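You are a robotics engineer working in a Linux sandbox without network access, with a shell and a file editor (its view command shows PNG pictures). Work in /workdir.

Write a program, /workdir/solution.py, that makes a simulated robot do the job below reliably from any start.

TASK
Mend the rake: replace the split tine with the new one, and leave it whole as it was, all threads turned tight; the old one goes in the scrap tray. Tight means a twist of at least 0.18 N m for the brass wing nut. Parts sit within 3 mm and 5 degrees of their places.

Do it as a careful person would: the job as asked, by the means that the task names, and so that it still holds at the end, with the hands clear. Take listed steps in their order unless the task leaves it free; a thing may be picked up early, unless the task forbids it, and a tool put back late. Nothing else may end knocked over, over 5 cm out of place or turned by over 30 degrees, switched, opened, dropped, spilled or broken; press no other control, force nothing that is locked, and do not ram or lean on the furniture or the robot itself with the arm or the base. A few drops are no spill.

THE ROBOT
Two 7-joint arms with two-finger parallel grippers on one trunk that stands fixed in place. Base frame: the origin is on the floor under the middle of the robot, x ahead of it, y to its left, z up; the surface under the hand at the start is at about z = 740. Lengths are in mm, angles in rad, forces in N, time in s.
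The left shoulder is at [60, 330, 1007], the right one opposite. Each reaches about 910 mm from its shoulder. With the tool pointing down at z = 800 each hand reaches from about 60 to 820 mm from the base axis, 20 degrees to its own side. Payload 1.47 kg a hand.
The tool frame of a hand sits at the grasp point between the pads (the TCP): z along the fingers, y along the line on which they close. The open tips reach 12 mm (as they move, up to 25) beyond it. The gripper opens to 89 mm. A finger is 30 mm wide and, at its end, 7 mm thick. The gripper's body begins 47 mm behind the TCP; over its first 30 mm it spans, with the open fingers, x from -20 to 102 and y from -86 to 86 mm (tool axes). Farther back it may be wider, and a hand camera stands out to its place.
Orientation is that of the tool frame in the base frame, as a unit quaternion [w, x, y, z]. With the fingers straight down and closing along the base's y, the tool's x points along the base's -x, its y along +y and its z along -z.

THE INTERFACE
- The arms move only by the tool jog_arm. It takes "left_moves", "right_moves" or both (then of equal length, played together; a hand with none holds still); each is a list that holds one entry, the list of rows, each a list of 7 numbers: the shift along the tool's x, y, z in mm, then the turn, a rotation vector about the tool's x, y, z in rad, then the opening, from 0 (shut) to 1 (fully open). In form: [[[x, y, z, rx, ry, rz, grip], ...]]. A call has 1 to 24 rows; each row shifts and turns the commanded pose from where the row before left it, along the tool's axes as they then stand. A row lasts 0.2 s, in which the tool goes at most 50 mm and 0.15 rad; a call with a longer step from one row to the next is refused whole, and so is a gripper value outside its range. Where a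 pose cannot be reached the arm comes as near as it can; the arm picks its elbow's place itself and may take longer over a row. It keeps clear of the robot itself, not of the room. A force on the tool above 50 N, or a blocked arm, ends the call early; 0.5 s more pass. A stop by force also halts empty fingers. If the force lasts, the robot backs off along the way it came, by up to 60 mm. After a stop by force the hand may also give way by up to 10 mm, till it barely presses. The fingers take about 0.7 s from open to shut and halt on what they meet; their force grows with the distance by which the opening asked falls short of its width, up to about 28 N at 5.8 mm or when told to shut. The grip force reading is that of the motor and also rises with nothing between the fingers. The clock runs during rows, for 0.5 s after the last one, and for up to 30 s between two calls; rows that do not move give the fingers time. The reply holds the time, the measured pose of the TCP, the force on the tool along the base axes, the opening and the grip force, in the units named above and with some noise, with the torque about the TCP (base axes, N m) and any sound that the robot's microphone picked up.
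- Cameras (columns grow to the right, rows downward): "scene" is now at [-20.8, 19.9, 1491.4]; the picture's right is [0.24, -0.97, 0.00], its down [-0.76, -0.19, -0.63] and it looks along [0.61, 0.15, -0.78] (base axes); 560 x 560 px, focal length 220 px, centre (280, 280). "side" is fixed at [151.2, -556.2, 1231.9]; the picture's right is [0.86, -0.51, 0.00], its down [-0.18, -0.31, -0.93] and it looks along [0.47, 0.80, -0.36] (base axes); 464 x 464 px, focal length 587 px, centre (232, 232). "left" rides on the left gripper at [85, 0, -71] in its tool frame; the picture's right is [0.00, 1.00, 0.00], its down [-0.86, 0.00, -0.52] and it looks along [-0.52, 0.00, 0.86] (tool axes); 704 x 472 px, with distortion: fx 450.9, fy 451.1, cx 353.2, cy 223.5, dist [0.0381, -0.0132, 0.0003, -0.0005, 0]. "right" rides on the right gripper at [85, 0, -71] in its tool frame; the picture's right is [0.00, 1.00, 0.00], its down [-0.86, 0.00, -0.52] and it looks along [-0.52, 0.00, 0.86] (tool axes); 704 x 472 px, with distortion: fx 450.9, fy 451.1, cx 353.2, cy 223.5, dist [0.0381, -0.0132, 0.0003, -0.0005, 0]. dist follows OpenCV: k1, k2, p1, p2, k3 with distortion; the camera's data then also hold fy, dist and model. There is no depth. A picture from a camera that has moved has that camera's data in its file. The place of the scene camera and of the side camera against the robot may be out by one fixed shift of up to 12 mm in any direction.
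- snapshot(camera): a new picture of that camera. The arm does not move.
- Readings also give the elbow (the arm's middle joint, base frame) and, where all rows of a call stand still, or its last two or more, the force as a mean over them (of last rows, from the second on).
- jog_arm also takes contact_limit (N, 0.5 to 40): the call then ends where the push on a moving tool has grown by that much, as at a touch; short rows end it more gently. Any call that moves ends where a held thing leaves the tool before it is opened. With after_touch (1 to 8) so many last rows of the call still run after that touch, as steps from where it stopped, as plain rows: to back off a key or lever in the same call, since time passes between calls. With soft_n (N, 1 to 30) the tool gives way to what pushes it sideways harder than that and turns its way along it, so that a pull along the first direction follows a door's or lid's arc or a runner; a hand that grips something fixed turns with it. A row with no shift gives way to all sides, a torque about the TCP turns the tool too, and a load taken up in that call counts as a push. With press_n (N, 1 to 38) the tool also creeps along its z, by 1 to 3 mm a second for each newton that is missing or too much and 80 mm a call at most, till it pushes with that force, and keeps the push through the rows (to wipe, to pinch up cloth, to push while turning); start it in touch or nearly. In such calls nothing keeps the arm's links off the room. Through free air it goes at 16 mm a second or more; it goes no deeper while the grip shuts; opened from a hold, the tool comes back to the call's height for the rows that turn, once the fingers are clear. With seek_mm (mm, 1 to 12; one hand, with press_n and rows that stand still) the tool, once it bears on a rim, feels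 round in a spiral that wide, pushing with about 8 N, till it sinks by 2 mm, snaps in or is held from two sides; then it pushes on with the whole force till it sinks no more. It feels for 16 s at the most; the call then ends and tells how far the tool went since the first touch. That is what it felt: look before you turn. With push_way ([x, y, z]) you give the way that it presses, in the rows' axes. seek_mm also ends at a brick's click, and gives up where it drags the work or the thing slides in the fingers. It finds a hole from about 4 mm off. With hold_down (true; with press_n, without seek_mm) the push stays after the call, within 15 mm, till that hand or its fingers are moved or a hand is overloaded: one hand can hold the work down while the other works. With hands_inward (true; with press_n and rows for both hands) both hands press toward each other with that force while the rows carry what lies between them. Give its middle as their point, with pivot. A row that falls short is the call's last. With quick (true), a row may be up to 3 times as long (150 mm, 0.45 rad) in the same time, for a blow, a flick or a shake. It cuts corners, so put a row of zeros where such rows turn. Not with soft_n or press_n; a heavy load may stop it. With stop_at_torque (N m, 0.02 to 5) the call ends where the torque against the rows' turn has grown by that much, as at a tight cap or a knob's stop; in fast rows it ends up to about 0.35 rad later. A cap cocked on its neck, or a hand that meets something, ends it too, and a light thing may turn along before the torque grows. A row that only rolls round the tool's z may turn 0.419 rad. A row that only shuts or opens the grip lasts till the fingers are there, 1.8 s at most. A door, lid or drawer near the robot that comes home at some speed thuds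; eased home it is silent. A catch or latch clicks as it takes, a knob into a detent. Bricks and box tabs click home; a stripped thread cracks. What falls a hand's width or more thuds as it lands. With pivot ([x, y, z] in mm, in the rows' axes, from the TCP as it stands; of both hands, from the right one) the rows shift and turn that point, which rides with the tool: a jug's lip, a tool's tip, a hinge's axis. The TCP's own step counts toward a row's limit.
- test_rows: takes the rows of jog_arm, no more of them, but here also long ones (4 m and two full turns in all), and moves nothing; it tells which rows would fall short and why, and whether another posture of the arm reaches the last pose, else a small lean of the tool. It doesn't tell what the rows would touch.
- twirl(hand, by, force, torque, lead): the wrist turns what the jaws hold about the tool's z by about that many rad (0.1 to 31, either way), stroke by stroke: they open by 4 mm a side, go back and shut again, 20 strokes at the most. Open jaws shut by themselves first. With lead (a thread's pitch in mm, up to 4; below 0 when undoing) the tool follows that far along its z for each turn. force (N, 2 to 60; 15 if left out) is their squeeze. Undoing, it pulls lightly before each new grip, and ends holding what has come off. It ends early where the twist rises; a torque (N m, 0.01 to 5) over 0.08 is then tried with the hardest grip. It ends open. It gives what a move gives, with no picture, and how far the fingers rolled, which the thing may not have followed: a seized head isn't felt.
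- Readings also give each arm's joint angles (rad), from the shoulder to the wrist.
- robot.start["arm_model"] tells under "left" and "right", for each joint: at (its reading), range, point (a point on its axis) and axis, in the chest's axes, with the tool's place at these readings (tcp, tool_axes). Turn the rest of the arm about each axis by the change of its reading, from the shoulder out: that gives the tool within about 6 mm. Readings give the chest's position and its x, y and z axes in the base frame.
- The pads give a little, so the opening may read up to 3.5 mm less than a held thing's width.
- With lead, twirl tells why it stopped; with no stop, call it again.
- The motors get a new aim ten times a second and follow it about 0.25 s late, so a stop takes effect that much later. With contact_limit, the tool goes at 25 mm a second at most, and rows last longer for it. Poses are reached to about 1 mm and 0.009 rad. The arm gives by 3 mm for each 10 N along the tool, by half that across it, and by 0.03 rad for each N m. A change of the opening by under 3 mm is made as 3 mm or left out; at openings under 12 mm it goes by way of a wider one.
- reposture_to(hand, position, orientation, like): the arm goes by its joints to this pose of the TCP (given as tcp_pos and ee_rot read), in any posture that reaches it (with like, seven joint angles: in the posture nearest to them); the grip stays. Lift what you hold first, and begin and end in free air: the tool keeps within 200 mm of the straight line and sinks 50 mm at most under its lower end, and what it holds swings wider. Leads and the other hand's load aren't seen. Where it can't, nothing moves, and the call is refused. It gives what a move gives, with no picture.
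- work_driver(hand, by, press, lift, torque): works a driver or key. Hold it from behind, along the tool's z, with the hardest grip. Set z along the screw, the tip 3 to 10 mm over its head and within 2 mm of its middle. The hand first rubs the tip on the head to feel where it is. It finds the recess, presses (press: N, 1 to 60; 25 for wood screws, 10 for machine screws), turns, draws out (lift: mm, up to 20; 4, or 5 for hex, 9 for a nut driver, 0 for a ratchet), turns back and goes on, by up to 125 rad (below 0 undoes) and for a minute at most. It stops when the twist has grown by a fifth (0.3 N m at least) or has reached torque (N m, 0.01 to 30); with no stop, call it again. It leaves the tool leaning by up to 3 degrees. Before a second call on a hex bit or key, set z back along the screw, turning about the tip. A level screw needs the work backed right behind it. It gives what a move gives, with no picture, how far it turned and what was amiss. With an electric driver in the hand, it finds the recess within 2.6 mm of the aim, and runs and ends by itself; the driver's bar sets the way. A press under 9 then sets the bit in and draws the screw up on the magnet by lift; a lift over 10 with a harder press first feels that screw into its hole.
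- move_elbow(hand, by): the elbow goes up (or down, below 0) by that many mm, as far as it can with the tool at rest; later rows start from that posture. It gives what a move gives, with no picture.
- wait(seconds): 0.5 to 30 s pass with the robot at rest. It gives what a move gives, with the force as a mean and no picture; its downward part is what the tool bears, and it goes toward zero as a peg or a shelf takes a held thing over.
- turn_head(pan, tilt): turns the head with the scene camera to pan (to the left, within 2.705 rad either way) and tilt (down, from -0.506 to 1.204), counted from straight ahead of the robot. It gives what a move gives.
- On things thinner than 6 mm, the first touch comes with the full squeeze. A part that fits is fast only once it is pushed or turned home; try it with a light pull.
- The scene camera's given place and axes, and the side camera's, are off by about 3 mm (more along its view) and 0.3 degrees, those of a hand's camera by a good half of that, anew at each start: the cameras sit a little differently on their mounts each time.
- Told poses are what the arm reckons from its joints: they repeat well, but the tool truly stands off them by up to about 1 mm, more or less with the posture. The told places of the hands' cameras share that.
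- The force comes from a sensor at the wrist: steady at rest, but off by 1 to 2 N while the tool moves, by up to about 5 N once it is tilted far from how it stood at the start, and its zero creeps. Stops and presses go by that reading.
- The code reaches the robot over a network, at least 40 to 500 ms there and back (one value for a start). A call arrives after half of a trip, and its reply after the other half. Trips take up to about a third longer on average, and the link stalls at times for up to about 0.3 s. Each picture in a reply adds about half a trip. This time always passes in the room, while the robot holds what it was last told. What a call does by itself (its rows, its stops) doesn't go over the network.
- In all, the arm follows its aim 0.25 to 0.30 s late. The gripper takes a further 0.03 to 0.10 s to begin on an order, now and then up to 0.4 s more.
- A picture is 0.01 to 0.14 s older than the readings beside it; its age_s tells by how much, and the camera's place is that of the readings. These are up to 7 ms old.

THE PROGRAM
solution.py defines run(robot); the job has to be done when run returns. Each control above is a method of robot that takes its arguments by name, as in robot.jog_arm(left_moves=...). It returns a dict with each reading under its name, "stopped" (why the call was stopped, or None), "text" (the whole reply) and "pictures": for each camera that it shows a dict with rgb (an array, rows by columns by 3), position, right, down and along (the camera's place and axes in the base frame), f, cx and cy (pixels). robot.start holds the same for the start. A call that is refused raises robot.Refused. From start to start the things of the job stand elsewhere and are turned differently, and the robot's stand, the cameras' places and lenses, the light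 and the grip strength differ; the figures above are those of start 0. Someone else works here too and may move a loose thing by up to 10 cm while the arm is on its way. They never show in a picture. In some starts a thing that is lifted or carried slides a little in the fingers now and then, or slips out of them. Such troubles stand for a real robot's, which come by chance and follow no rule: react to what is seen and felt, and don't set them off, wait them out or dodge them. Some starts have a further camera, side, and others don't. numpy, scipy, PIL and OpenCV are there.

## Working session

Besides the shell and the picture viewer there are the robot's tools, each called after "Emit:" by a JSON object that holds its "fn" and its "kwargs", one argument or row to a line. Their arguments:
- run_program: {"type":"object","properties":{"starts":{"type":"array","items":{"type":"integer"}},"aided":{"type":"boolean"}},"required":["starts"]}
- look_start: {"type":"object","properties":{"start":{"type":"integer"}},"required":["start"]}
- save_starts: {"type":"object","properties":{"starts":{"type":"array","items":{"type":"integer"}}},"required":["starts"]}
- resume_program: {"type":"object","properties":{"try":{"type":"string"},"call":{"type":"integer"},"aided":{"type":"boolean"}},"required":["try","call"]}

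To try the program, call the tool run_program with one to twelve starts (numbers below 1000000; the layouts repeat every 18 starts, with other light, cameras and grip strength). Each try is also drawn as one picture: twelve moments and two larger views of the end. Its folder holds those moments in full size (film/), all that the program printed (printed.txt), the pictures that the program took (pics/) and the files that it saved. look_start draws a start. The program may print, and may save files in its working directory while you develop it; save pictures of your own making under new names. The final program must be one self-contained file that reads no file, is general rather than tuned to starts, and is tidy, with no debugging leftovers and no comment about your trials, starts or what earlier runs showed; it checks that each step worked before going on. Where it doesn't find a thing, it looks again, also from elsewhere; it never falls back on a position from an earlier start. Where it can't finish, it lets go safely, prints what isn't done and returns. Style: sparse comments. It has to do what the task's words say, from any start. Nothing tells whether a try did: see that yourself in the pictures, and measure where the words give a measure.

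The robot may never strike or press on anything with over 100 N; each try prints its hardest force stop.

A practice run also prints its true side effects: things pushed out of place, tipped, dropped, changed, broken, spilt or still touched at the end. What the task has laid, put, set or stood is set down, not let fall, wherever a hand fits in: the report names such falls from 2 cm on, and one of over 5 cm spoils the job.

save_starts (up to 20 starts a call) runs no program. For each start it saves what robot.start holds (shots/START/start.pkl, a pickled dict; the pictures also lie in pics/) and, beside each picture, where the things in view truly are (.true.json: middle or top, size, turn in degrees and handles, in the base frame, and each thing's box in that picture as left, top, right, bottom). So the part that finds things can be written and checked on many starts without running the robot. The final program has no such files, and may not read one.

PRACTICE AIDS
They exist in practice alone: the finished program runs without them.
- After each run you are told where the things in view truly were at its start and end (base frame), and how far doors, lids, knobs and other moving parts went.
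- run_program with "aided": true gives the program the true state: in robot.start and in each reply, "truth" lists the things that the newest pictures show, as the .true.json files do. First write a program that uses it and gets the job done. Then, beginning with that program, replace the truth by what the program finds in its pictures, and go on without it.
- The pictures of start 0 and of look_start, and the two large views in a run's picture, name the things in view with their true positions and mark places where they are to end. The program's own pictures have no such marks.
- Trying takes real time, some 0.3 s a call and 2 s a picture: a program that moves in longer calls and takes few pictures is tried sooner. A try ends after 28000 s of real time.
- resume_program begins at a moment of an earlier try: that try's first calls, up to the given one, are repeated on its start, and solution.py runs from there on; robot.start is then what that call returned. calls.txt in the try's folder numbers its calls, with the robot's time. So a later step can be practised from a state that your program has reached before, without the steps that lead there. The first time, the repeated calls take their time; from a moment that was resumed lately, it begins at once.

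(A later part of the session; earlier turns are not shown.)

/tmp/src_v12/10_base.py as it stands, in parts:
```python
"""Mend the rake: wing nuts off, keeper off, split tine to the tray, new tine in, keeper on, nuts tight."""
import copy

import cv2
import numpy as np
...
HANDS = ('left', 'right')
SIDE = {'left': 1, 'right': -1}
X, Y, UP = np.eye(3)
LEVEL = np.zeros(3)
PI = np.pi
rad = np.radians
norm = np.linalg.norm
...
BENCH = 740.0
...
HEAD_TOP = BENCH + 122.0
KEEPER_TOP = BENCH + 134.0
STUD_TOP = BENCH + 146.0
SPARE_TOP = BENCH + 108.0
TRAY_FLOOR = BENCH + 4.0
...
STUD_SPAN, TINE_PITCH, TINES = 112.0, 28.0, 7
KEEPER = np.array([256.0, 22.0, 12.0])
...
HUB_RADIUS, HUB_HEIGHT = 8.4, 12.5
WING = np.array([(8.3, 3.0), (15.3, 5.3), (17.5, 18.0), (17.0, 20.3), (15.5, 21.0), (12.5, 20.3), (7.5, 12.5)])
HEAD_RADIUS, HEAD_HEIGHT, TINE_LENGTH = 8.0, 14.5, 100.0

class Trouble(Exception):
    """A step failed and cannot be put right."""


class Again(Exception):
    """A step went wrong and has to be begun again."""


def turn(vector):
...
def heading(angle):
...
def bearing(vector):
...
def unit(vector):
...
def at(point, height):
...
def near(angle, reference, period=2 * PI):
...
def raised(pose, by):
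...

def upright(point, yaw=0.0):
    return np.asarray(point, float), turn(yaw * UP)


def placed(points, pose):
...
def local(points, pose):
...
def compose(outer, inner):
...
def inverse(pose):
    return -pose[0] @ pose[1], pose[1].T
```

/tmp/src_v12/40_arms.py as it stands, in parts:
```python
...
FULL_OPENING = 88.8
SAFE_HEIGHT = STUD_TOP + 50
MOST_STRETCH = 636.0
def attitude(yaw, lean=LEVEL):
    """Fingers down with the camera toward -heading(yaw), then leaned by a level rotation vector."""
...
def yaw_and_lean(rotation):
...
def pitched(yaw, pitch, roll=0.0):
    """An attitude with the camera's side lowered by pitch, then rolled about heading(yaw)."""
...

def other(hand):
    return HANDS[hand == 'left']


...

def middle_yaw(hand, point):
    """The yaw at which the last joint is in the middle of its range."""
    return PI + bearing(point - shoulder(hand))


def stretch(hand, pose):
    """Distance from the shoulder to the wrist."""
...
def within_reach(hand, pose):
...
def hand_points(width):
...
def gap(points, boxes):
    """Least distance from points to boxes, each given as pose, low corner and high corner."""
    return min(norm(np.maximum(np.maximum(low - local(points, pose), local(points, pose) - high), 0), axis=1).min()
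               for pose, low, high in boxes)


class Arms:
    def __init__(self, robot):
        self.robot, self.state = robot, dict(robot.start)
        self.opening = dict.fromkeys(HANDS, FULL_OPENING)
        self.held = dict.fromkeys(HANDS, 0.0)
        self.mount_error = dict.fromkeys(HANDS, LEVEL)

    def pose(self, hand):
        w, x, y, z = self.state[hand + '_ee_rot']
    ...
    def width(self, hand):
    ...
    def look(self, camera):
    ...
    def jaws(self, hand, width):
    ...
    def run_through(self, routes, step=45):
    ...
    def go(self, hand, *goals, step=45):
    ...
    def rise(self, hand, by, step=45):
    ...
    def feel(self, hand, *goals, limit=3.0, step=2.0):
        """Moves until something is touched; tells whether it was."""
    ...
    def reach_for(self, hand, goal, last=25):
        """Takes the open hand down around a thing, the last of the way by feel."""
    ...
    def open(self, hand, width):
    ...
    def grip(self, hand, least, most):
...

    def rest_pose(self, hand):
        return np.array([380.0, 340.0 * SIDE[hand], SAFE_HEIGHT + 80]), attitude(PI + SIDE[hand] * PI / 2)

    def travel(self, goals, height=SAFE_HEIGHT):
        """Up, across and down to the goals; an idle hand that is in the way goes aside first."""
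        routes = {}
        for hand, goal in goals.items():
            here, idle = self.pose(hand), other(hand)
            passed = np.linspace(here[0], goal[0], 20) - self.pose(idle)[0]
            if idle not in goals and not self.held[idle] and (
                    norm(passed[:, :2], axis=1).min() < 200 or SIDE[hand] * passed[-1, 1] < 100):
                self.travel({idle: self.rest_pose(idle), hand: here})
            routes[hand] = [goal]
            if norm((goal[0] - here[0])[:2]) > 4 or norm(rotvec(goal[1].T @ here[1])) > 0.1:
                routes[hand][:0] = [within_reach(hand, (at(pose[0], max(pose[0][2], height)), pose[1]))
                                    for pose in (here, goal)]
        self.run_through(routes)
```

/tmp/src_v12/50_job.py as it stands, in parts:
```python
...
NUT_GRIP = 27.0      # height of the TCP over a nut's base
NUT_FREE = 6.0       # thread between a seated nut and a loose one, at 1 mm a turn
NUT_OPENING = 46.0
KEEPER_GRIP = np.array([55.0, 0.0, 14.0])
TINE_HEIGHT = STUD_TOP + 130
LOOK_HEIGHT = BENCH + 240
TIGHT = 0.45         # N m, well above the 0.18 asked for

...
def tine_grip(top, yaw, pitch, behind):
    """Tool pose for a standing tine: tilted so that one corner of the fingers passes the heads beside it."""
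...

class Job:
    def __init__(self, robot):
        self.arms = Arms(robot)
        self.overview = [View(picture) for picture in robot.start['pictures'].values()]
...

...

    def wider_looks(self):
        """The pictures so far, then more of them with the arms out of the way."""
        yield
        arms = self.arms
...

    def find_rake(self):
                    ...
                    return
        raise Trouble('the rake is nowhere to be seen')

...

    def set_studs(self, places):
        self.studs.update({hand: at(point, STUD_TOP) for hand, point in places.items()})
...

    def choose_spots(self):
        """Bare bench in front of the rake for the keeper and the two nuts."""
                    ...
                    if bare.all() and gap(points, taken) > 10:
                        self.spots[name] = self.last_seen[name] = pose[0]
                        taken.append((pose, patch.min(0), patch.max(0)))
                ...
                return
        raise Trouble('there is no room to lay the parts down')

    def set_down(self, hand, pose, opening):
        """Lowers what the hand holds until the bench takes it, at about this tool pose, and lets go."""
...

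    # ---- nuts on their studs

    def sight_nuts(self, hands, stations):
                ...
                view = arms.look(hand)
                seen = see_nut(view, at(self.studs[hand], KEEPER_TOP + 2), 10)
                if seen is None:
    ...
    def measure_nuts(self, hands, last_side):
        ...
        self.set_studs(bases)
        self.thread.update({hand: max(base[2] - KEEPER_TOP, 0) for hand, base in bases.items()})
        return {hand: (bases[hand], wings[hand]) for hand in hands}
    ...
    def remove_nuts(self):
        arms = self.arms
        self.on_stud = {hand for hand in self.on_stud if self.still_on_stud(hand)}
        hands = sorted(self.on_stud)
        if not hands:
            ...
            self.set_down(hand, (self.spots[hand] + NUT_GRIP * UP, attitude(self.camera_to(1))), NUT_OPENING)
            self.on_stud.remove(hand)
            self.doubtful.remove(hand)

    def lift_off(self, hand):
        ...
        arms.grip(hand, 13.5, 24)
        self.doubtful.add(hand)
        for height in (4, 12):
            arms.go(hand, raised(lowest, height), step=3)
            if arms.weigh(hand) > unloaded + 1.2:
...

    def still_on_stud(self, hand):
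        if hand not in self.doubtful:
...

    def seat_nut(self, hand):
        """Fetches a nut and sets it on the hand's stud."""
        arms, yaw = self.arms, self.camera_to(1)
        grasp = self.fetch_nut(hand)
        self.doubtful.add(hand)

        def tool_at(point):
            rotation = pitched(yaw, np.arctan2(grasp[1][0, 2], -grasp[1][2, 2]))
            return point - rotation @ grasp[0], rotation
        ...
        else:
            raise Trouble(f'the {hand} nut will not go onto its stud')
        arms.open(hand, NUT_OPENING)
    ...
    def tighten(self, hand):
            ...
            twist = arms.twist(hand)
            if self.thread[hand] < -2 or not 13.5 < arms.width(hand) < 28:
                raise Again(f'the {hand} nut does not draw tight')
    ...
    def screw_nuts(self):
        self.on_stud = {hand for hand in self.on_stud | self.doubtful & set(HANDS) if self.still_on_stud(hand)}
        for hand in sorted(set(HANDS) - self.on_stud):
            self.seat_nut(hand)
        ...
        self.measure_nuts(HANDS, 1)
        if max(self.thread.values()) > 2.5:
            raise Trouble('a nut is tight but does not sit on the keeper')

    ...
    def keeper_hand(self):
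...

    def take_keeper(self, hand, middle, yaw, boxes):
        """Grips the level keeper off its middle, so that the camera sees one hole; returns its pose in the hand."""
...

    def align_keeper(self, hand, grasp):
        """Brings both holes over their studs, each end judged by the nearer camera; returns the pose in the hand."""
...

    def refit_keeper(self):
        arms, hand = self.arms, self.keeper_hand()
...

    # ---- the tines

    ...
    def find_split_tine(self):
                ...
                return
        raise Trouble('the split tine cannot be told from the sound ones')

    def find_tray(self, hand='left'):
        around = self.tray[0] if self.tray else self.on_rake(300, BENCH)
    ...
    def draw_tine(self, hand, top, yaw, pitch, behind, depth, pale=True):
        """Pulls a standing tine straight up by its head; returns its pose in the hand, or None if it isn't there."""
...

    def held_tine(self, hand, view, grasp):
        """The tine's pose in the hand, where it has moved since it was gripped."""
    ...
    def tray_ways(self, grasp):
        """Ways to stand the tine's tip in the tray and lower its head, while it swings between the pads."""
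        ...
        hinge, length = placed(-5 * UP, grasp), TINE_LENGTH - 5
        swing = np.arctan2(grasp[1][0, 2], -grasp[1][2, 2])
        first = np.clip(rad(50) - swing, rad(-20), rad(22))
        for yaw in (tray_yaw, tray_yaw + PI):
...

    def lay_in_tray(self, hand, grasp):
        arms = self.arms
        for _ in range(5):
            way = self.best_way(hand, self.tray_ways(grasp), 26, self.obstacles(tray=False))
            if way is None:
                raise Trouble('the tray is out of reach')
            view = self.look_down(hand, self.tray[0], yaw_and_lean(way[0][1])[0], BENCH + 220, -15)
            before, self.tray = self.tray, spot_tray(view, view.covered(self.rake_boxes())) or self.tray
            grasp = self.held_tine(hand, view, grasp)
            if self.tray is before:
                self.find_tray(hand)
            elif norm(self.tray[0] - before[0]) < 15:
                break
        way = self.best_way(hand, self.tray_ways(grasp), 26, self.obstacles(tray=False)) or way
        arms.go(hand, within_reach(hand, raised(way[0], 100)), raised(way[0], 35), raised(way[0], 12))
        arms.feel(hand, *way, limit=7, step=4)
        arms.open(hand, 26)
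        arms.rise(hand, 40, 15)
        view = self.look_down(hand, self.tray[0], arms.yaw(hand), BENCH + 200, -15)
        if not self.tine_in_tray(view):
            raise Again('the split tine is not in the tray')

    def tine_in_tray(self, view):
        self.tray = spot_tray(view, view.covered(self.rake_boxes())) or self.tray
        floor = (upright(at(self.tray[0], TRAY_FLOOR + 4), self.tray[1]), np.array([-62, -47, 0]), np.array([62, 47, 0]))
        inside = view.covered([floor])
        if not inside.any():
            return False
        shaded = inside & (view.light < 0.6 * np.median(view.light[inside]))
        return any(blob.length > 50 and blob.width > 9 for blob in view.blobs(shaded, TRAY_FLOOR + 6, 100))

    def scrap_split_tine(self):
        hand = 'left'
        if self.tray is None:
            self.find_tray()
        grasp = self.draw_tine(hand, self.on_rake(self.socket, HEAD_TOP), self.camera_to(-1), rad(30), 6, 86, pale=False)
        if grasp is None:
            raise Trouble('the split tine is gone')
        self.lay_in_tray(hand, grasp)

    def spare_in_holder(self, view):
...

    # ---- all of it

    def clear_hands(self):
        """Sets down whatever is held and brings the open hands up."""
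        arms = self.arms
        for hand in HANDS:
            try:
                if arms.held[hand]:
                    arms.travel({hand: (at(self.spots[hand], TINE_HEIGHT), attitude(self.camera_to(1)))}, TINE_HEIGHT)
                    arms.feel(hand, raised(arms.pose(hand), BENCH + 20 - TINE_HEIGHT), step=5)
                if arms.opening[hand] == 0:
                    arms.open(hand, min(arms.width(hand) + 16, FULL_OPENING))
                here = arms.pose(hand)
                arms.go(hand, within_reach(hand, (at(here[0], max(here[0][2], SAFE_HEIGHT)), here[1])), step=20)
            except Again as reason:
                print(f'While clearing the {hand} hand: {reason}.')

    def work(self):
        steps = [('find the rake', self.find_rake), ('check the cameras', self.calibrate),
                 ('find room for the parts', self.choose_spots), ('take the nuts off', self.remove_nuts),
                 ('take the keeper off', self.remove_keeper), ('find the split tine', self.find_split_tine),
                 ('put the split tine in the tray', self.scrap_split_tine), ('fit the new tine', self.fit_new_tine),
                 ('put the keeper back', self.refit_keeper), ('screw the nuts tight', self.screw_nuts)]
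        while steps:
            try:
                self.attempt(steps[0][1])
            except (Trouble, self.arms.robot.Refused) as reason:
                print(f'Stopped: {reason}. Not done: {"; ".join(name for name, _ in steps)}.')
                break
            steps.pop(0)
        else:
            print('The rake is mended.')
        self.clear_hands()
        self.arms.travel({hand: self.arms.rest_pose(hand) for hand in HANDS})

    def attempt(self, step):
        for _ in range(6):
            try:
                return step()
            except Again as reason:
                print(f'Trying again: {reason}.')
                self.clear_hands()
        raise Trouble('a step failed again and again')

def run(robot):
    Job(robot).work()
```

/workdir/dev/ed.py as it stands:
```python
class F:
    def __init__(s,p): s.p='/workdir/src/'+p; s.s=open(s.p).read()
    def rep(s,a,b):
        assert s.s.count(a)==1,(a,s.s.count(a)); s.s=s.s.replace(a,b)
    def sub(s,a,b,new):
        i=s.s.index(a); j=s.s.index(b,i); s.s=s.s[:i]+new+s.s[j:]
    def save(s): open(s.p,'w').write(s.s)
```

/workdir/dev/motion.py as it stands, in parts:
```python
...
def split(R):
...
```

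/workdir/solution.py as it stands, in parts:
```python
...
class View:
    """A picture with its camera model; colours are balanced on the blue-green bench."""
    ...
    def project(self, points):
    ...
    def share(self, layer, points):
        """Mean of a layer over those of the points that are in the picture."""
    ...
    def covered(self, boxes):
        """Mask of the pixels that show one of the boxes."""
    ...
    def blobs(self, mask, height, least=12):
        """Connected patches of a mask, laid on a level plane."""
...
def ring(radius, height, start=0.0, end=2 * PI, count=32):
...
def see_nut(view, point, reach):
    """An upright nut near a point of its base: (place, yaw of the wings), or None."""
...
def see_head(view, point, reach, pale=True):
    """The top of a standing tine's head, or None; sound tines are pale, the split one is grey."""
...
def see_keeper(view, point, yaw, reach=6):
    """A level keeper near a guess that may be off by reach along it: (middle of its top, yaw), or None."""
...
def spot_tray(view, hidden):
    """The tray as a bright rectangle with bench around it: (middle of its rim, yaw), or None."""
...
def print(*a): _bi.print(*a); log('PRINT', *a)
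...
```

```bash
cd /workdir; cat > src/35_loose.py <<'E'

# ---------------------------------------------------------------- parts that lie anyhow

def rod(*stations):
    return np.vstack([ring(radius, height, count=14)[:, 0] for radius, height in stations])


def slant(axis, other_axis):
    """Angle between two lines, in degrees."""
    return np.degrees(np.arccos(min(abs(axis @ other_axis), 1.0)))


class Part:
    """A body of convex pieces.

    Each kind tells the attitudes in which it rests, its colour, where it can be held (cost, place of the
    fingertips, yaw and pitch of the tool), and its fault: how far an attitude is from the one wanted.
    """
    rolls = (0,)

    def __init__(self, name, pieces):
        self.name = name
        self.points, self.cuts = np.vstack(pieces), np.cumsum([len(piece) for piece in pieces])[:-1]
        self.middle = (self.points.min(0) + self.points.max(0)) / 2
        self.size = np.ptp(self.points, axis=0).max()

    def foot(self, pose):
        return placed(self.points, pose)[:, 2].min()

    def resting(self, point, rotation):
        """The pose with the part's middle over a point and its foot at the point's height."""
        origin = at(point - rotation @ self.middle, 0)
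        return at(origin, point[2] - self.foot((origin, rotation))), rotation


class Nut(Part):
    opening = 46.0
    rests = [turn(rad(roll) * Y) @ turn(rad(tilt) * X)
             for tilt, roll in ((0, 0), (90, -22), (90, 0), (90, 22), (128, 0), (180, 0))]

    def __init__(self):
        wings = [np.array([(end * r, face, z) for r, z in WING for face in (1.85, -1.85)]) for end in (1, -1)]
        super().__init__('nut', [rod((HUB_RADIUS, 0), (HUB_RADIUS, HUB_HEIGHT)), *wings])

    def colour(self, view):
        return view.brass

    def holds(self, pose):
        """A lying nut is best held by its wing tips, with its base sticking out from the fingers."""
        baseward = near(bearing(pose[1][:, 0]) + PI / 2, bearing(-pose[1][:, 2]), PI)
        lying = pose[1][2, 2] < 0.7
        height = self.foot(pose) + (-1.5 if lying else 2)
        if lying:
            yield 0, at(placed(18 * UP, pose), height) - 7 * heading(baseward), baseward, 0.0
        for quarter in range(4):
            yield 60 - 10 * (quarter % 2), at(placed(self.middle, pose), height), baseward + quarter * PI / 2, 0.0

    def fault(self, rotation, yaw):
        """Let go at under 40 degrees, a nut rights itself; else it had best lie on its hub."""
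        tilt = np.degrees(np.arccos(np.clip(rotation[2, 2], -1, 1)))
        return min(tilt, 40 + 4 * abs(tilt - 90), 90 + 4 * abs(tilt - 128))


class Keeper(Part):
    opening, rests, rolls = 38.0, [np.eye(3), turn(PI / 2 * X)], (0, 45, -45)

    def __init__(self):
        super().__init__('keeper', [np.array([KEEPER * [x, y, z] for x in (-0.5, 0.5) for y in (-0.5, 0.5) for z in (-1, 0)])])

    def colour(self, view):
        return view.red

    def holds(self, pose):
        depth = abs(pose[1][2, 1:]) @ KEEPER[1:] / 2 - 11
        for axis in (pose[1][:, 0], -pose[1][:, 0]):
            for along in (0, 55, -55, 100, -100):
                tips = placed(self.middle, pose) + along * axis + depth * UP
                yield abs(along) / 3, tips, bearing(axis), np.arcsin(axis[2])

    def fault(self, rotation, yaw):
        return slant(rotation[:, 2], UP) + slant(rotation[:, 0], heading(yaw))


class Tine(Part):
    opening, rests = 30.0, [turn(rad(87) * Y)]

    def __init__(self, name, pale):
        self.pale = pale
        super().__init__(name, [rod((HEAD_RADIUS, 0), (HEAD_RADIUS, -HEAD_HEIGHT)),
                                rod((5, -HEAD_HEIGHT), (5, -73), (1.8, -TINE_LENGTH))])

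    def colour(self, view):
        if self.pale:
            return view.yellow & ~view.brass
        around = cv2.morphologyEx(view.light, cv2.MORPH_CLOSE, np.ones((35, 35)))
        return (view.light < 0.8 * around) & ~(view.bench | view.yellow | view.red | view.dark)

    def holds(self, pose):
        """Best by the head, with the point away from the camera."""
        for cost, down, under in ((0, 5, 8), (30, 45, 6), (40, 70, 5)):
            for way in (1, -1):
                yield cost + 30 * (way < 0), placed(-down * UP, pose) - under * UP, bearing(-way * pose[1][:, 2]), 0.0

    def fault(self, rotation, yaw):
        return slant(rotation[:, 2], heading(yaw))


NUT, STRIP, NEW_TINE, SPLIT_TINE = Nut(), Keeper(), Tine('new tine', True), Tine('split tine', False)


class Patch:
    """The pixels of a part's colour near a point, in a picture where some of the part may be hidden."""

    def __init__(self, view, part, shown, hidden, point):
        labels = cv2.connectedComponents(shown.astype(np.uint8))[1]
        close = view.covered([cube(point, part.size / 4)]) & shown
        self.view, self.part, self.shown = view, part, np.isin(labels, labels[close])
        self.against = np.where(hidden | shown, 0.35, 1.0) * ~self.shown
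        self.area = self.shown.sum()

    def overlap(self, pose):
        """The number of pixels that silhouette and colour share, and the number that either takes up."""
        pixels = self.view.project(placed(self.part.points, pose))
        low, high = (np.clip(edge, 0, self.view.size).astype(int) for edge in (pixels.min(0) - 1, pixels.max(0) + 2))
        if (high <= low).any():
            return 0, self.area
        drawn, window = np.zeros((high - low)[::-1], np.uint8), np.s_[low[1]:high[1], low[0]:high[0]]
        for piece in np.split((16 * (pixels - low)).astype(np.int32), self.part.cuts):
            cv2.fillConvexPoly(drawn, cv2.convexHull(piece), 1, shift=4)
        return np.count_nonzero(drawn & self.shown[window]), self.area + (drawn * self.against[window]).sum()


def fit_silhouette(part, patches, point):
    """The pose, resting at about the point, that fits the patches best, and their match from 0 to 1."""
    def match(pose):
        both, either = np.sum([patch.overlap(pose) for patch in patches], 0)
        return both / max(either, 1)

    def improve(pose, moves, steps):
        best = match(pose)
        for step in steps:
            for _ in range(15):
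                before = best
                for move in np.vstack([moves, -moves]) * step:
                    middle, spin = placed(part.middle, pose), turn(move[3:] * 2.5 / part.size)
                    trial = middle + move[:3] + spin @ (pose[0] - middle), spin @ pose[1]
                    if (score := match(trial)) > best:
                        best, pose = score, trial
                if best == before:
                    break
        return best, pose

    fits = []
    for rest in part.rests:
        starts = sorted((part.resting(point, turn(yaw * UP) @ rest) for yaw in rad(np.arange(0, 360, 10))), key=match)
        reverse = [pose for pose in starts if (pose[1] @ starts[-1][1].T)[0, 0] < 0]
        fits += [improve(pose, np.eye(6)[[0, 1, 5]], (8, 3, 1, 0.4)) for pose in (starts[-1], reverse[-1])]
    fits.sort(key=lambda fit: -fit[0])
    if len(patches) > 1:
        freed = [improve(pose, np.eye(6), (6, 3, 1.5, 0.6)) for _, pose in fits[:4]]
        fits += [(score - 0.05, pose) for score, pose in freed]
    return max(fits, key=lambda fit: fit[0])[::-1]

E
cat > src/45_bench.py <<'E'

# ---------------------------------------------------------------- the bench and what is on it

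LOOK_HEIGHT = BENCH + 240
TINE_HEIGHT = STUD_TOP + 130
NUT_BOX = [((-18, -9, 0), (18, 9, 21))]
BOXES = {'stand': [((-42, -174, 0), (42, 174, 8)), ((-32, 122, 0), (32, 164, 103)), ((-32, -164, 0), (32, -122, 103)),
                   ((40, -22, 0), (215, 22, 8)), ((170, -20, 0), (210, 20, 115))],
         'wood': [((-19, -146, 80), (19, 146, 109)), ((-10, -94, 20), (10, 94, 124)), ((15, -14, 83), (250, 14, 146))],
         'fittings': [((-12, -130, 108), (12, 130, 156))],
         'holder': [((-26, -40, 0), (26, 40, 52)), ((-9, -9, 0), (9, 9, 108))],
         'tray': [((-71, y - 3, -25), (71, y + 3, 0)) for y in (-53, 53)]
         + [((x - 3, -56, -25), (x + 3, 56, 0)) for x in (-68, 68)],
         'keeper': [((-128, -11, -12), (128, 11, 0))], 'left': NUT_BOX, 'right': NUT_BOX}
RAKE = ('stand', 'wood', 'fittings')


class Bench:
    """Where things are (the nuts go by the names of their hands), and how strays are found and brought back."""

    def __init__(self, robot):
        self.arms = Arms(robot)
        self.places, self.studs, self.on_stud = {}, {}, set(HANDS)
        self.set_rake(LEVEL, PI / 2)

    def set_rake(self, middle, yaw):
        self.yaw = near(yaw - PI / 2, 0, PI)
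        self.rake = upright(at(middle, BENCH), self.yaw)
        self.places.update(dict.fromkeys(RAKE, self.rake))

    def set_studs(self, places):
        self.studs.update({hand: at(point, STUD_TOP) for hand, point in places.items()})
        self.set_rake(np.mean(list(self.studs.values()), 0), bearing(self.studs['left'] - self.studs['right']))

    def camera_to(self, side):
        """The yaw that puts a hand's camera toward the left (1) or right (-1) end of the rake."""
        return self.yaw + PI + side * PI / 2

    def on_rake(self, along, height):
        return at(placed(along * Y, self.rake), height)

    def middle_spot(self):
        """A place in front of the rake that both hands reach."""
        return placed(-100 * X, self.rake)

    def boxes(self, *names):
        return [(self.places[name], np.array(low, float), np.array(high, float))
                for name in names if name in self.places for low, high in BOXES[name]]

    def obstacles(self, *but):
        return self.boxes(*(name for name in BOXES if name not in but))

    def look_down(self, hand, point, yaw, height, ahead=0.0):
        """A picture with the point so far toward the camera's side of the TCP."""
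        self.arms.travel({hand: within_reach(hand, (at(point, height) + ahead * heading(yaw), attitude(yaw)))},
                         TINE_HEIGHT if self.arms.held[hand] else SAFE_HEIGHT)
        return self.arms.look(hand)

    def search(self, name, hand, around, spot):
        """Looks from two sides where a thing should be, then over the whole bench."""
        arms, stations = self.arms, [(hand, around)]
        grid = [placed(np.array([x, y, 0]), self.rake) for x in (-110, -290, 110) for y in (-330, -110, 110, 330)]
        stations += [(HANDS[int(point[1] < 0)], point) for point in sorted(grid, key=lambda point: norm(point - around))]
        for looker, point in stations:
            if not arms.held[looker]:
                arms.jaws(looker, FULL_OPENING)
            for side in (1, -1):
                height = TINE_HEIGHT if arms.held[looker] else LOOK_HEIGHT
                found = spot(self.look_down(looker, point, self.camera_to(side * SIDE[looker]), height, -35))
                if found is not None:
                    return found
        raise Again(f'the {name} is nowhere to be seen')

    def set_down(self, hand, pose, opening):
        """Lowers what the hand holds until the bench takes it, at about this tool pose, and lets go."""
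        arms = self.arms
        arms.travel({hand: raised(pose, 40)})
        arms.go(hand, raised(pose, 20))
        arms.feel(hand, raised(pose, -8), step=3)
        arms.open(hand, opening)
        arms.rise(hand, 40, 20)

    def coloured(self, view, part):
        """The pixels of a part's colour, less those of known things that look like it."""
        alike = self.boxes('wood') if part is NEW_TINE else []
        if part is NUT:
            alike = self.boxes(*HANDS) + [cube(self.studs[hand], 20) for hand in self.on_stud]
        return part.colour(view) & ~view.covered(alike)

    def patch(self, view, part, point):
        return Patch(view, part, self.coloured(view, part), view.dark | view.covered(self.obstacles()), point)

    def candidates(self, view, part):
        """Places on the bench or on top of the rake where a picture seems to show the part."""
        for level in (BENCH, HEAD_TOP):
            for blob in view.blobs(self.coloured(view, part), level + 8, 80):
                x, y, _ = local(blob.middle, self.rake)
                possible = -400 < x < 250 if level == BENCH else abs(x) < 20 + part.size / 3 and abs(y) < 180
                if possible and part.size / 3 < blob.length < 1.6 * part.size and 6 < blob.width < 60:
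                    pose, match = fit_silhouette(part, [self.patch(view, part, blob.middle)], at(blob.middle, level))
                    if match > 0.5:
                        yield at(placed(part.middle, pose), level)

    def locate(self, part, hand, around):
        """The pose of a stray part, from two pictures taken over it."""
        def examine(view):
            for point in sorted(self.candidates(view, part), key=lambda point: norm(point - around)):
                looker = hand if SIDE[hand] * point[1] > -50 else other(hand)
                x = local(point, self.rake)[0]
                aside = (point[2] == BENCH) * np.sign(x) * max(90 - abs(x), 0) * self.rake[1][:, 0]
                self.arms.jaws(looker, FULL_OPENING)
                views = [self.look_down(looker, point + aside, self.camera_to(side * SIDE[looker]), LOOK_HEIGHT, -15)
                         for side in (-1, 1)]
                pose, match = fit_silhouette(part, [self.patch(view, part, point + 8 * UP) for view in views], point)
                if match > 0.58:
                    return pose
            return None

        return self.search(part.name, hand, around, examine)

    def pick_up(self, part, pose, owner):
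        """Lifts a stray part with whichever hand has room; returns that hand and the part's pose in it."""
        arms, foot, options = self.arms, part.foot(pose), []
        boxes = self.obstacles('fittings') if foot > BENCH + 80 else self.obstacles()
        boxes = [(place, low, high) for place, low, high in boxes if place[0][2] + high[2] > foot + 6]
        for cost, tips, yaw, slope in part.holds(pose):
            for pitch in (0, 20, -20, -40):
                rotation = pitched(yaw, slope + rad(pitch))
                goal = tips - rotation @ [12 * np.sign(pitch), 0, 25], rotation
                options.append((cost + abs(pitch), [backed(goal, 70), backed(goal, 30), goal, raised(backed(goal, 70), 60)]))
        ways = {hand: best_way(hand, options, part.opening, boxes) for hand in HANDS}
        hand = owner if ways[owner] else other(owner)
        if ways[hand] is None:
            raise Again(f'there is no room for a hand around the {part.name}')
        start, close, goal, _ = ways[hand]
        arms.travel({other(hand): rest_pose(other(hand))})
        arms.jaws(hand, part.opening)
        arms.travel({hand: start})
        arms.go(hand, close)
        if arms.feel(hand, goal, limit=5, step=4) and norm(arms.pose(hand)[0] - goal[0]) > 6:
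            arms.go(hand, start)
            raise Again(f'the {hand} hand met something beside the {part.name}')
        arms.grip(hand, 7, part.opening - 5)
        grasp = compose(inverse(arms.pose(hand)), pose)
        arms.go(hand, close, step=6)
        arms.go(hand, start, within_reach(hand, raised(start, max(STUD_TOP - 45 - foot, 0))))
        return hand, grasp

    def put_down(self, hand, part, grasp, spot, yaw):
        """Sets a part down as nearly in the wanted attitude as the hand can lean."""
        options, fingertips = [], hand_points(self.arms.width(hand))[:35]
        for way, roll, pitch in itertools.product((yaw, yaw + PI), part.rolls, range(-62, 25, 2)):
            rotation = pitched(way, rad(pitch), rad(roll))
            tool = compose(part.resting(spot, rotation @ grasp[1]), inverse(grasp))
            tool = raised(tool, max(spot[2] - placed(fingertips, tool)[:, 2].min(), 0))
            cost = part.fault(rotation @ grasp[1], yaw) + abs(pitch) / 10 - 3 * SIDE[hand] * np.sin(way)
            options.append((2 * cost, [tool]))
        way = best_way(hand, options, self.arms.width(hand) + 12, self.obstacles())
        if way is None:
            raise Again(f'there is no room to put the {part.name} down')
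        self.set_down(hand, way[0], self.arms.width(hand) + 12)

    def bring_back(self, part, owner, spot, yaw, pose=None):
        """Moves a stray part until it lies on a spot as it should, if need be from hand to hand; returns its pose."""
        around = spot
        for _ in range(6):
            pose = pose or self.locate(part, owner, around)
            if norm(at(placed(part.middle, pose), part.foot(pose)) - spot) < 30 and part.fault(pose[1], yaw) < 20:
                return pose
            hand, grasp = self.pick_up(part, pose, owner)
            around, pose = spot if hand == owner else self.middle_spot(), None
            self.put_down(hand, part, grasp, around, yaw if hand == owner else self.camera_to(1))
        raise Again(f'the {part.name} will not lie as it should')

E
cat > /tmp/e.py <<'E'
exec(open('/workdir/dev/ed.py').read())
f=F('10_base.py')
f.rep("import copy\n","import copy\nimport itertools\n")
f.sub("class Trouble(","class Again(","")
f.rep("def upright(",'''def backed(pose, by):
    return pose[0] - by * pose[1][:, 2], pose[1]


def upright(''')
f.rep('''    return -pose[0] @ pose[1], pose[1].T
''','''    return -pose[0] @ pose[1], pose[1].T


def cube(middle, reach):
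    """A box is a pose with a low and a high corner."""
    return upright(middle), np.full(3, -reach), np.full(3, reach)
''')
f.save()
f=F('40_arms.py')
f.rep('''def other(hand):''','''def righting_pitch(grasp):
    """The pitch at which a part with this pose in the hand stands upright."""
    return np.arctan2(-grasp[1][0, 2], -grasp[1][2, 2])


def other(hand):''')
f.rep('''def middle_yaw(''','''def rest_pose(hand):
    return np.array([380.0, 340.0 * SIDE[hand], SAFE_HEIGHT + 80]), attitude(PI + SIDE[hand] * PI / 2)


def middle_yaw(''')
f.sub("    def rest_pose(self","    def travel(","")
f.rep("self.rest_pose(idle)","rest_pose(idle)")
f.sub('''    """Least distance from points''',"class Arms:",'''    """Least distance from points to boxes."""
    return min((norm(np.maximum(np.maximum(low - local(points, pose), local(points, pose) - high), 0), axis=1).min()
                for pose, low, high in boxes), default=np.inf)


def best_way(hand, options, width, boxes):
    """The poses of the cheapest (cost, poses) that the arm reaches and the hand has room for, or None."""
    points, best = hand_points(width), (np.inf, None)
    for cost, poses in sorted(options, key=lambda option: option[0]):
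        if cost >= best[0]:
            break
        swivel = abs(near(yaw_and_lean(poses[0][1])[0] - middle_yaw(hand, poses[0][0]), 0))
        if swivel > 2.6 or max(stretch(hand, pose) for pose in [raised(poses[0], 45), *poses]) > MOST_STRETCH:
            continue
        room = min(gap(placed(points, pose), boxes) for pose in poses)
        cost += 2 * max(20 - room, 0) + 30 * max(swivel - 2, 0)
        if room > 2 and cost < best[0]:
            best = cost, poses
    return best[1]


''')
f.rep('''        self.run_through(routes)
''','''        self.run_through(routes)
        for hand, (point, rotation) in goals.items():
            sagging = abs(self.state[hand + '_joint angles'][4]) > 0.5
            if sagging and point[2] >= SAFE_HEIGHT and rotation[2, 2] < -0.99 and not self.held[hand]:
                self.state.update(self.robot.move_elbow(hand=hand, by=200))
''')
f.save()

f=F('50_job.py')
f.rep("TINE_HEIGHT = STUD_TOP + 130\nLOOK_HEIGHT = BENCH + 240\n","")
f.sub("class Job:","    def wider_looks",'''class Job(Bench):
    def __init__(self, robot):
        super().__init__(robot)
        self.overview = [View(picture) for picture in robot.start['pictures'].values()]
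        self.thread, self.spots = {}, {}
        self.tray = self.holder = self.socket = None
        self.doubtful, self.tight = set(), set()

    # ---- the survey

''')
f.rep("raise Trouble('the rake is nowhere","raise Again('the rake is nowhere")
f.sub("    def set_studs(self","    def choose_spots",'''    def see_tray(self, view):
        """Notes where a picture shows the tray; returns that, or None."""
        seen = spot_tray(view, view.covered(self.boxes(*RAKE)))
        if seen:
            self.tray, self.places['tray'] = seen, upright(*seen)
        return seen

    def find_tray(self):
        self.search('tray', 'left', self.tray[0] if self.tray else self.on_rake(300, BENCH), self.see_tray)

    def spare_in_holder(self, view):
        for blob in view.blobs(view.yellow & ~view.covered(self.boxes('wood', 'fittings')), SPARE_TOP, 150):
            if 12 < blob.width < 24 and blob.length < 90 and local(blob.middle, self.rake)[0] < 150:
                outward = unit(at(blob.middle - view.eye, 0))
                end = blob.points[(blob.points @ outward).argmax()]
                top = see_head(view, end - HEAD_RADIUS * outward, 6)
                if top is not None and view.share(view.grey | view.dark, ring(15, -58)[:, 0] + top) > 0.6:
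                    return top
        return None

    def find_spare(self):
        self.holder = self.search('new tine', 'right', self.on_rake(-250, BENCH), self.spare_in_holder)
        self.places['holder'] = upright(at(self.holder, BENCH), self.yaw)

''')
f.rep("self.spots[name] = self.last_seen[name] = pose[0]","self.spots[name] = pose[0]")
f.rep("raise Trouble('there is no room to lay","raise Again('there is no room to lay")
f.sub("    def set_down(self","    # ---- nuts on their studs","")
f.rep("    # ---- nuts on their studs\n",'''    # ---- the nuts

    def nut_on_stud(self, hand, view):
        """Place and yaw of the nut, which may be anywhere on its thread, or None."""
        return (see_nut(view, at(self.studs[hand], KEEPER_TOP + 2), 9)
                or see_nut(view, at(self.studs[hand], KEEPER_TOP + NUT_FREE + 1), 9))
''')
f.rep("seen = see_nut(view, at(self.studs[hand], KEEPER_TOP + 2), 10)","seen = self.nut_on_stud(hand, view)")
f.rep("self.thread.update({hand: max(base[2] - KEEPER_TOP, 0) for","self.thread.update({hand: np.clip(base[2] - KEEPER_TOP, 0, NUT_FREE) for")
f.rep("        self.on_stud = {hand for hand in self.on_stud if self.still_on_stud(hand)}\n","        self.check_nuts()\n")
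f.rep('''            self.on_stud.remove(hand)
            self.doubtful.remove(hand)
''','''            self.places[hand] = upright(self.spots[hand], self.camera_to(1))
            self.on_stud.remove(hand)
            self.doubtful.remove(hand)
''')
f.sub("    def still_on_stud(","    def seat_nut(",'''    def check_nuts(self):
        """After a mishap, sees to it that each nut is on its stud or stands on its spot."""
        for hand in sorted(self.doubtful & set(HANDS)):
            self.on_stud.discard(hand)
            self.places.pop(hand, None)
            self.arms.jaws(hand, NUT_OPENING)
            view = self.look_down(hand, self.studs[hand], self.camera_to(SIDE[hand]), SAFE_HEIGHT, 25)
            seen = self.nut_on_stud(hand, view)
            pose = upright(*seen) if seen else self.locate(NUT, hand, self.spots[hand])
            if pose[1][2, 2] > 0.95 and norm((pose[0] - self.studs[hand])[:2]) < 5:
                self.on_stud.add(hand)
            else:
                self.places[hand] = self.bring_back(NUT, hand, self.spots[hand], self.camera_to(1), None if seen else pose)
            self.doubtful.remove(hand)

    def fetch_nut(self, hand):
        """Picks the nut up from its spot by the hub; returns its pose in the hand."""
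        arms, (base, rotation) = self.arms, self.places.pop(hand)
        yaw = near(bearing(rotation[:, 0]), middle_yaw(hand, base) + SIDE[hand] * 0.5, PI)
        arms.jaws(hand, 34)
        arms.travel({hand: (at(base, BENCH + NUT_GRIP + 40) + 25 * heading(yaw), attitude(yaw))})
        seen = see_nut(arms.look(hand), at(base, BENCH), 10)
        if seen is None:
            raise Again('the nut is no longer where it was')
        base, yaw = seen[0], near(seen[1], yaw, PI)
        arms.reach_for(hand, (base + NUT_GRIP * UP, attitude(yaw)))
        arms.grip(hand, 13.5, 19)
        return compose(inverse(arms.pose(hand)), upright(base, yaw))

''')
f.rep('''        grasp = self.fetch_nut(hand)
        self.doubtful.add(hand)
''','''        self.doubtful.add(hand)
        grasp = self.fetch_nut(hand)
''')
f.rep("pitched(yaw, np.arctan2(grasp[1][0, 2], -grasp[1][2, 2]))","pitched(yaw, righting_pitch(grasp))")
f.rep("raise Trouble(f'the {hand} nut will not go","raise Again(f'the {hand} nut will not go")
f.rep("if self.thread[hand] < -2 or","if self.thread[hand] < -3.5 or")
f.rep("        self.on_stud = {hand for hand in self.on_stud | self.doubtful & set(HANDS) if self.still_on_stud(hand)}\n","        self.check_nuts()\n")
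f.rep('''        if max(self.thread.values()) > 2.5:
            raise Trouble(''','''        if max(self.thread.values()) > 3.5:
            raise Again(''')
f.sub("    def take_keeper(","    def align_keeper(",'''    def take_keeper(self, hand, middle, yaw):
        """Grips the level keeper off its middle, so that the camera sees one hole; returns its pose in the hand."""
        def grip_at(middle, yaw):
            return compose(upright(middle, near(yaw, self.camera_to(-SIDE[hand]), PI)), (KEEPER_GRIP, attitude(PI)))

        arms = self.arms
        self.doubtful.add('keeper')
        arms.jaws(hand, 36)
        arms.travel({hand: raised(grip_at(middle, yaw), 45)})
        seen = see_keeper(arms.look(hand), middle, yaw, 12)
        if seen is None:
            raise Again('the keeper is no longer where it was')
        arms.reach_for(hand, grip_at(*seen))
        arms.grip(hand, 19.5, 24)
        return local(seen[0], arms.pose(hand)) * [1, 0, 1], np.diag([1.0, -1.0, -1.0])

    def keeper_seated(self):
        """Whether the keeper lies down on the heads with each hole over its stud."""
        arms, middle = self.arms, self.on_rake(0, KEEPER_TOP)
        yaws = {hand: self.camera_to(SIDE[hand]) for hand in HANDS}
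        for hand in HANDS:
            arms.jaws(hand, 36)
        arms.travel({hand: (at(self.studs[hand], SAFE_HEIGHT) + 20 * heading(yaw), attitude(yaw)) for hand, yaw in yaws.items()})
        ends = [see_keeper(arms.look(hand), middle, self.yaw + PI / 2) for hand in HANDS]
        return all(seen and norm(seen[0] - middle) < 6 for seen in ends)

    def park_keeper(self):
        self.places.pop('keeper', None)
        pose = self.bring_back(STRIP, self.keeper_hand(), self.spots['keeper'], self.camera_to(1))
        self.places['keeper'] = upright(at(placed(STRIP.middle, pose), BENCH + KEEPER[2]), bearing(pose[1][:, 0]))

    def remove_keeper(self):
        hand = self.keeper_hand()
        if 'keeper' in self.doubtful and not self.keeper_seated():
            self.park_keeper()
        else:
            grasp = self.take_keeper(hand, self.on_rake(0, KEEPER_TOP), self.yaw + PI / 2)
            self.arms.rise(hand, 30, 4)
            target = upright(self.spots['keeper'] + KEEPER[2] * UP, self.camera_to(-SIDE[hand]))
            self.set_down(hand, compose(target, inverse(grasp)), 36)
            seen = see_keeper(self.arms.look(hand), target[0], self.yaw + PI / 2, 12)
            if seen is None:
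                raise Again('the keeper does not lie where it was put')
            self.places['keeper'] = upright(*seen)
        self.doubtful.remove('keeper')

''')
f.sub("    def refit_keeper(","    # ---- the tines",'''    def lower_keeper(self, hand, grasp):
        """Feels the keeper down over the studs; returns by how much it is still too high."""
        arms = self.arms
        for limit in (4, 9):
            arms.feel(hand, raised(arms.pose(hand), KEEPER_TOP - 3 - placed(grasp[0], arms.pose(hand))[2]), limit=limit)
            high = placed(grasp[0], arms.pose(hand))[2] - KEEPER_TOP
            if not 3 < high < 20:
                break
        return high

    def refit_keeper(self):
        arms, hand = self.arms, self.keeper_hand()
        if 'keeper' in self.doubtful:
            if self.keeper_seated():
                return
            self.park_keeper()
        middle, rotation = self.places.pop('keeper')
        grasp = self.take_keeper(hand, middle, bearing(rotation[:, 0]))
        for _ in range(4):
            grasp = self.align_keeper(hand, grasp)
            high = self.lower_keeper(hand, grasp)
            if high < 6:
                break
            arms.rise(hand, 36 - high, 6)
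        else:
            raise Again('the keeper will not go onto the studs')
        arms.open(hand, 36)
        arms.rise(hand, 40, 15)
        if not self.keeper_seated():
            raise Again('the keeper does not sit on the rake')

''')
f.rep("raise Trouble('the split tine cannot","raise Again('the split tine cannot")
f.sub("    def find_tray(self, hand","    def held_tine(",'''    def draw_tine(self, hand, tine, top, yaw, pitch, behind, depth):
        """Pulls a standing tine straight up by its head; returns its pose in the hand, or None if it isn't there."""
        arms = self.arms
        arms.jaws(hand, 32)
        arms.travel({hand: raised(tine_grip(top, yaw, pitch, behind), 50)})
        seen = see_head(arms.look(hand), top, 5, tine.pale)
        if seen is None and tine in self.doubtful:
            return None
        top = top if seen is None else seen
        self.doubtful.add(tine)
        arms.reach_for(hand, tine_grip(top, yaw, pitch, behind), 20)
        arms.grip(hand, 14, 17.5)
        grasp = compose(inverse(arms.pose(hand)), upright(top, yaw))
        arms.rise(hand, 12, 4)
        arms.rise(hand, depth + 8, 12)
        return grasp[0] * [1, 0, 1], grasp[1]

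    def sink_tine(self, hand, goal, depth):
        """Feels a tine down into a hole; tells whether it went in, and lifts it clear again if not."""
        arms = self.arms
        arms.go(hand, raised(goal, depth + 30), raised(goal, depth + 12), step=10)
        for limit in (4, 8):
            arms.feel(hand, raised(goal, -3), limit=limit, step=5)
            high = arms.pose(hand)[0][2] - goal[0][2]
            if not 3 < high < depth - 8:
                break
        if high > 18:
            arms.rise(hand, depth + 20 - high, 12)
            return False
        arms.open(hand, 32)
        arms.rise(hand, 30, 10)
        return True

''')
f.rep("        swing = np.arctan2(grasp[1][0, 2], -grasp[1][2, 2])\n","        swing = -righting_pitch(grasp)\n")
f.sub("    def lay_in_tray(","    # ---- all of it",'''    def lay_in_tray(self, hand, grasp):
        arms = self.arms
        for _ in range(5):
            way = best_way(hand, self.tray_ways(grasp), 26, self.obstacles('tray'))
            if way is None:
                raise Again('the hand has no room to lower the split tine into the tray')
            before, view = self.tray, self.look_down(hand, self.tray[0], yaw_and_lean(way[0][1])[0], BENCH + 220, -15)
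            grasp = self.held_tine(hand, view, grasp)
            if not self.see_tray(view):
                self.find_tray()
            elif norm(self.tray[0] - before[0]) < 15:
                break
        way = best_way(hand, self.tray_ways(grasp), 26, self.obstacles('tray')) or way
        arms.go(hand, within_reach(hand, raised(way[0], 100)), raised(way[0], 35), raised(way[0], 12))
        arms.feel(hand, *way, limit=7, step=4)
        arms.open(hand, 26)
        arms.rise(hand, 40, 15)

    def tine_in_tray(self, hand, yaw):
        self.arms.jaws(hand, 60)
        view = self.look_down(hand, self.tray[0], yaw, BENCH + 200, -15)
        if not self.see_tray(view):
            self.find_tray()
            view = self.look_down(hand, self.tray[0], yaw, BENCH + 200, -15)
        inside = view.covered([(self.places['tray'], np.array([-62, -47, -17]), np.array([62, 47, -17]))])
        shaded = inside & (view.light < 0.6 * np.median(view.light[inside]))
        return any(blob.length > 50 and blob.width > 9 for blob in view.blobs(shaded, TRAY_FLOOR + 6, 100))

    def scrap_split_tine(self):
        hand = 'left'
        grasp = self.draw_tine(hand, SPLIT_TINE, self.on_rake(self.socket, HEAD_TOP), self.camera_to(-1), rad(30), 6, 86)
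        if grasp:
            self.lay_in_tray(hand, grasp)
        if not self.tine_in_tray(hand, self.arms.yaw(hand)):
            self.bring_back(SPLIT_TINE, hand, at(self.tray[0], TRAY_FLOOR), self.tray[1])

    def new_tine_seated(self, hand):
        top = self.on_rake(self.socket, HEAD_TOP)
        self.arms.jaws(hand, 32)
        self.arms.travel({hand: raised(tine_grip(top, self.camera_to(1), rad(20), 9), 60)})
        return see_head(self.arms.look(hand), top, 2.5) is not None

    def stand_new_tine(self, hand):
        """Picks the fallen tine up by its head and stands it in its holder again, with the hand level."""
        pose = self.bring_back(NEW_TINE, hand, self.middle_spot(), self.camera_to(1))
        taker, grasp = self.pick_up(NEW_TINE, pose, hand)
        pitch, head = righting_pitch(grasp), grasp[0] * [1, 0, 1]
        rotations = [pitched(self.camera_to(1) - rad(swing), pitch) for swing in (10, 25, 40)]
        options = [(index, [(self.holder - rotation @ head, rotation)]) for index, rotation in enumerate(rotations)]
        way = best_way(hand, options, 32, self.obstacles('holder'))
        if taker == hand and -1.7 < pitch < 0 and norm(head[0]) < 12 and way:
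            self.arms.travel({hand: raised(way[0], 80)}, TINE_HEIGHT)
            for shift in [LEVEL] + [4.5 * heading(angle) for angle in rad([0, 180, 60, 240, 120, 300])]:
                if self.sink_tine(hand, (way[0][0] + shift, way[0][1]), 42):
                    return
        raise Again('the new tine will not go back into its holder')

    def fit_new_tine(self):
        arms, hand, yaw = self.arms, 'right', self.camera_to(1)
        if NEW_TINE in self.doubtful and self.new_tine_seated(hand):
            return
        grasp = self.draw_tine(hand, NEW_TINE, self.holder, yaw, rad(20), 9, 42)
        if grasp is None:
            self.stand_new_tine(hand)
            raise Again('the new tine had fallen')
        for _ in range(4):
            top, beside = (self.on_rake(self.socket + shift, HEAD_TOP) for shift in (0, TINE_PITCH))
            arms.travel({hand: compose(upright(top + 122 * UP, yaw), inverse(grasp))}, TINE_HEIGHT)
            view = arms.look(hand)
            grasp = self.held_tine(hand, view, grasp)
            seen = see_head(view, beside, 2.5)
            if seen is not None:
                top = top + 0.7 * (seen - beside)
            if self.sink_tine(hand, compose(upright(top, yaw), inverse(grasp)), 86):
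                break
        else:
            raise Again('the new tine will not go into its hole')
        if not self.new_tine_seated(hand):
            raise Again('the new tine does not sit in its hole')

''')
f.sub("    def clear_hands(","def run(robot)",'''    def clear_hands(self):
        """Sets down whatever is held and brings the open hands up."""
        arms = self.arms
        for hand in HANDS:
            try:
                if arms.held[hand]:
                    lean = yaw_and_lean(arms.pose(hand)[1])[1] @ heading(arms.yaw(hand) - PI / 2)
                    above = at(self.middle_spot(), TINE_HEIGHT), pitched(self.camera_to(1), lean * (abs(lean) < 0.8))
                    arms.travel({hand: above}, TINE_HEIGHT)
                    arms.feel(hand, raised(above, BENCH + 20 - TINE_HEIGHT), step=5)
                if arms.opening[hand] == 0:
                    arms.open(hand, min(arms.width(hand) + 16, FULL_OPENING))
                here = arms.pose(hand)
                arms.go(hand, within_reach(hand, (at(here[0], max(here[0][2], SAFE_HEIGHT)), here[1])), step=20)
            except (Again, arms.robot.Refused) as reason:
                print(f'While clearing the {hand} hand: {reason}.')

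    def withdraw(self):
        self.arms.travel({hand: rest_pose(hand) for hand in HANDS})

    def attempt(self, step):
        for _ in range(7):
            try:
                step()
                return True
            except (Again, self.arms.robot.Refused) as reason:
                print(f'Setback: {reason}.')
                self.clear_hands()
        return False

    def work(self):
        steps = [('find the rake', self.find_rake), ('check the cameras', self.calibrate),
                 ('find the tray', self.find_tray), ('find the new tine', self.find_spare),
                 ('find room for the parts', self.choose_spots), ('take the nuts off', self.remove_nuts),
                 ('take the keeper off', self.remove_keeper), ('find the split tine', self.find_split_tine),
                 ('put the split tine in the tray', self.scrap_split_tine), ('fit the new tine', self.fit_new_tine),
                 ('put the keeper back', self.refit_keeper), ('screw the nuts tight', self.screw_nuts)]
        while steps and self.attempt(steps[0][1]):
            steps.pop(0)
        print(f'Not done: {"; ".join(name for name, _ in steps)}.' if steps else 'The rake is mended.')
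        self.attempt(self.withdraw)


''')
f.save()
E
python3 /tmp/e.py && ./build.sh && grep -n "Trouble\|last_seen\|rake_boxes\|self.best_way" solution.py
```

```text
1648 solution.py
```

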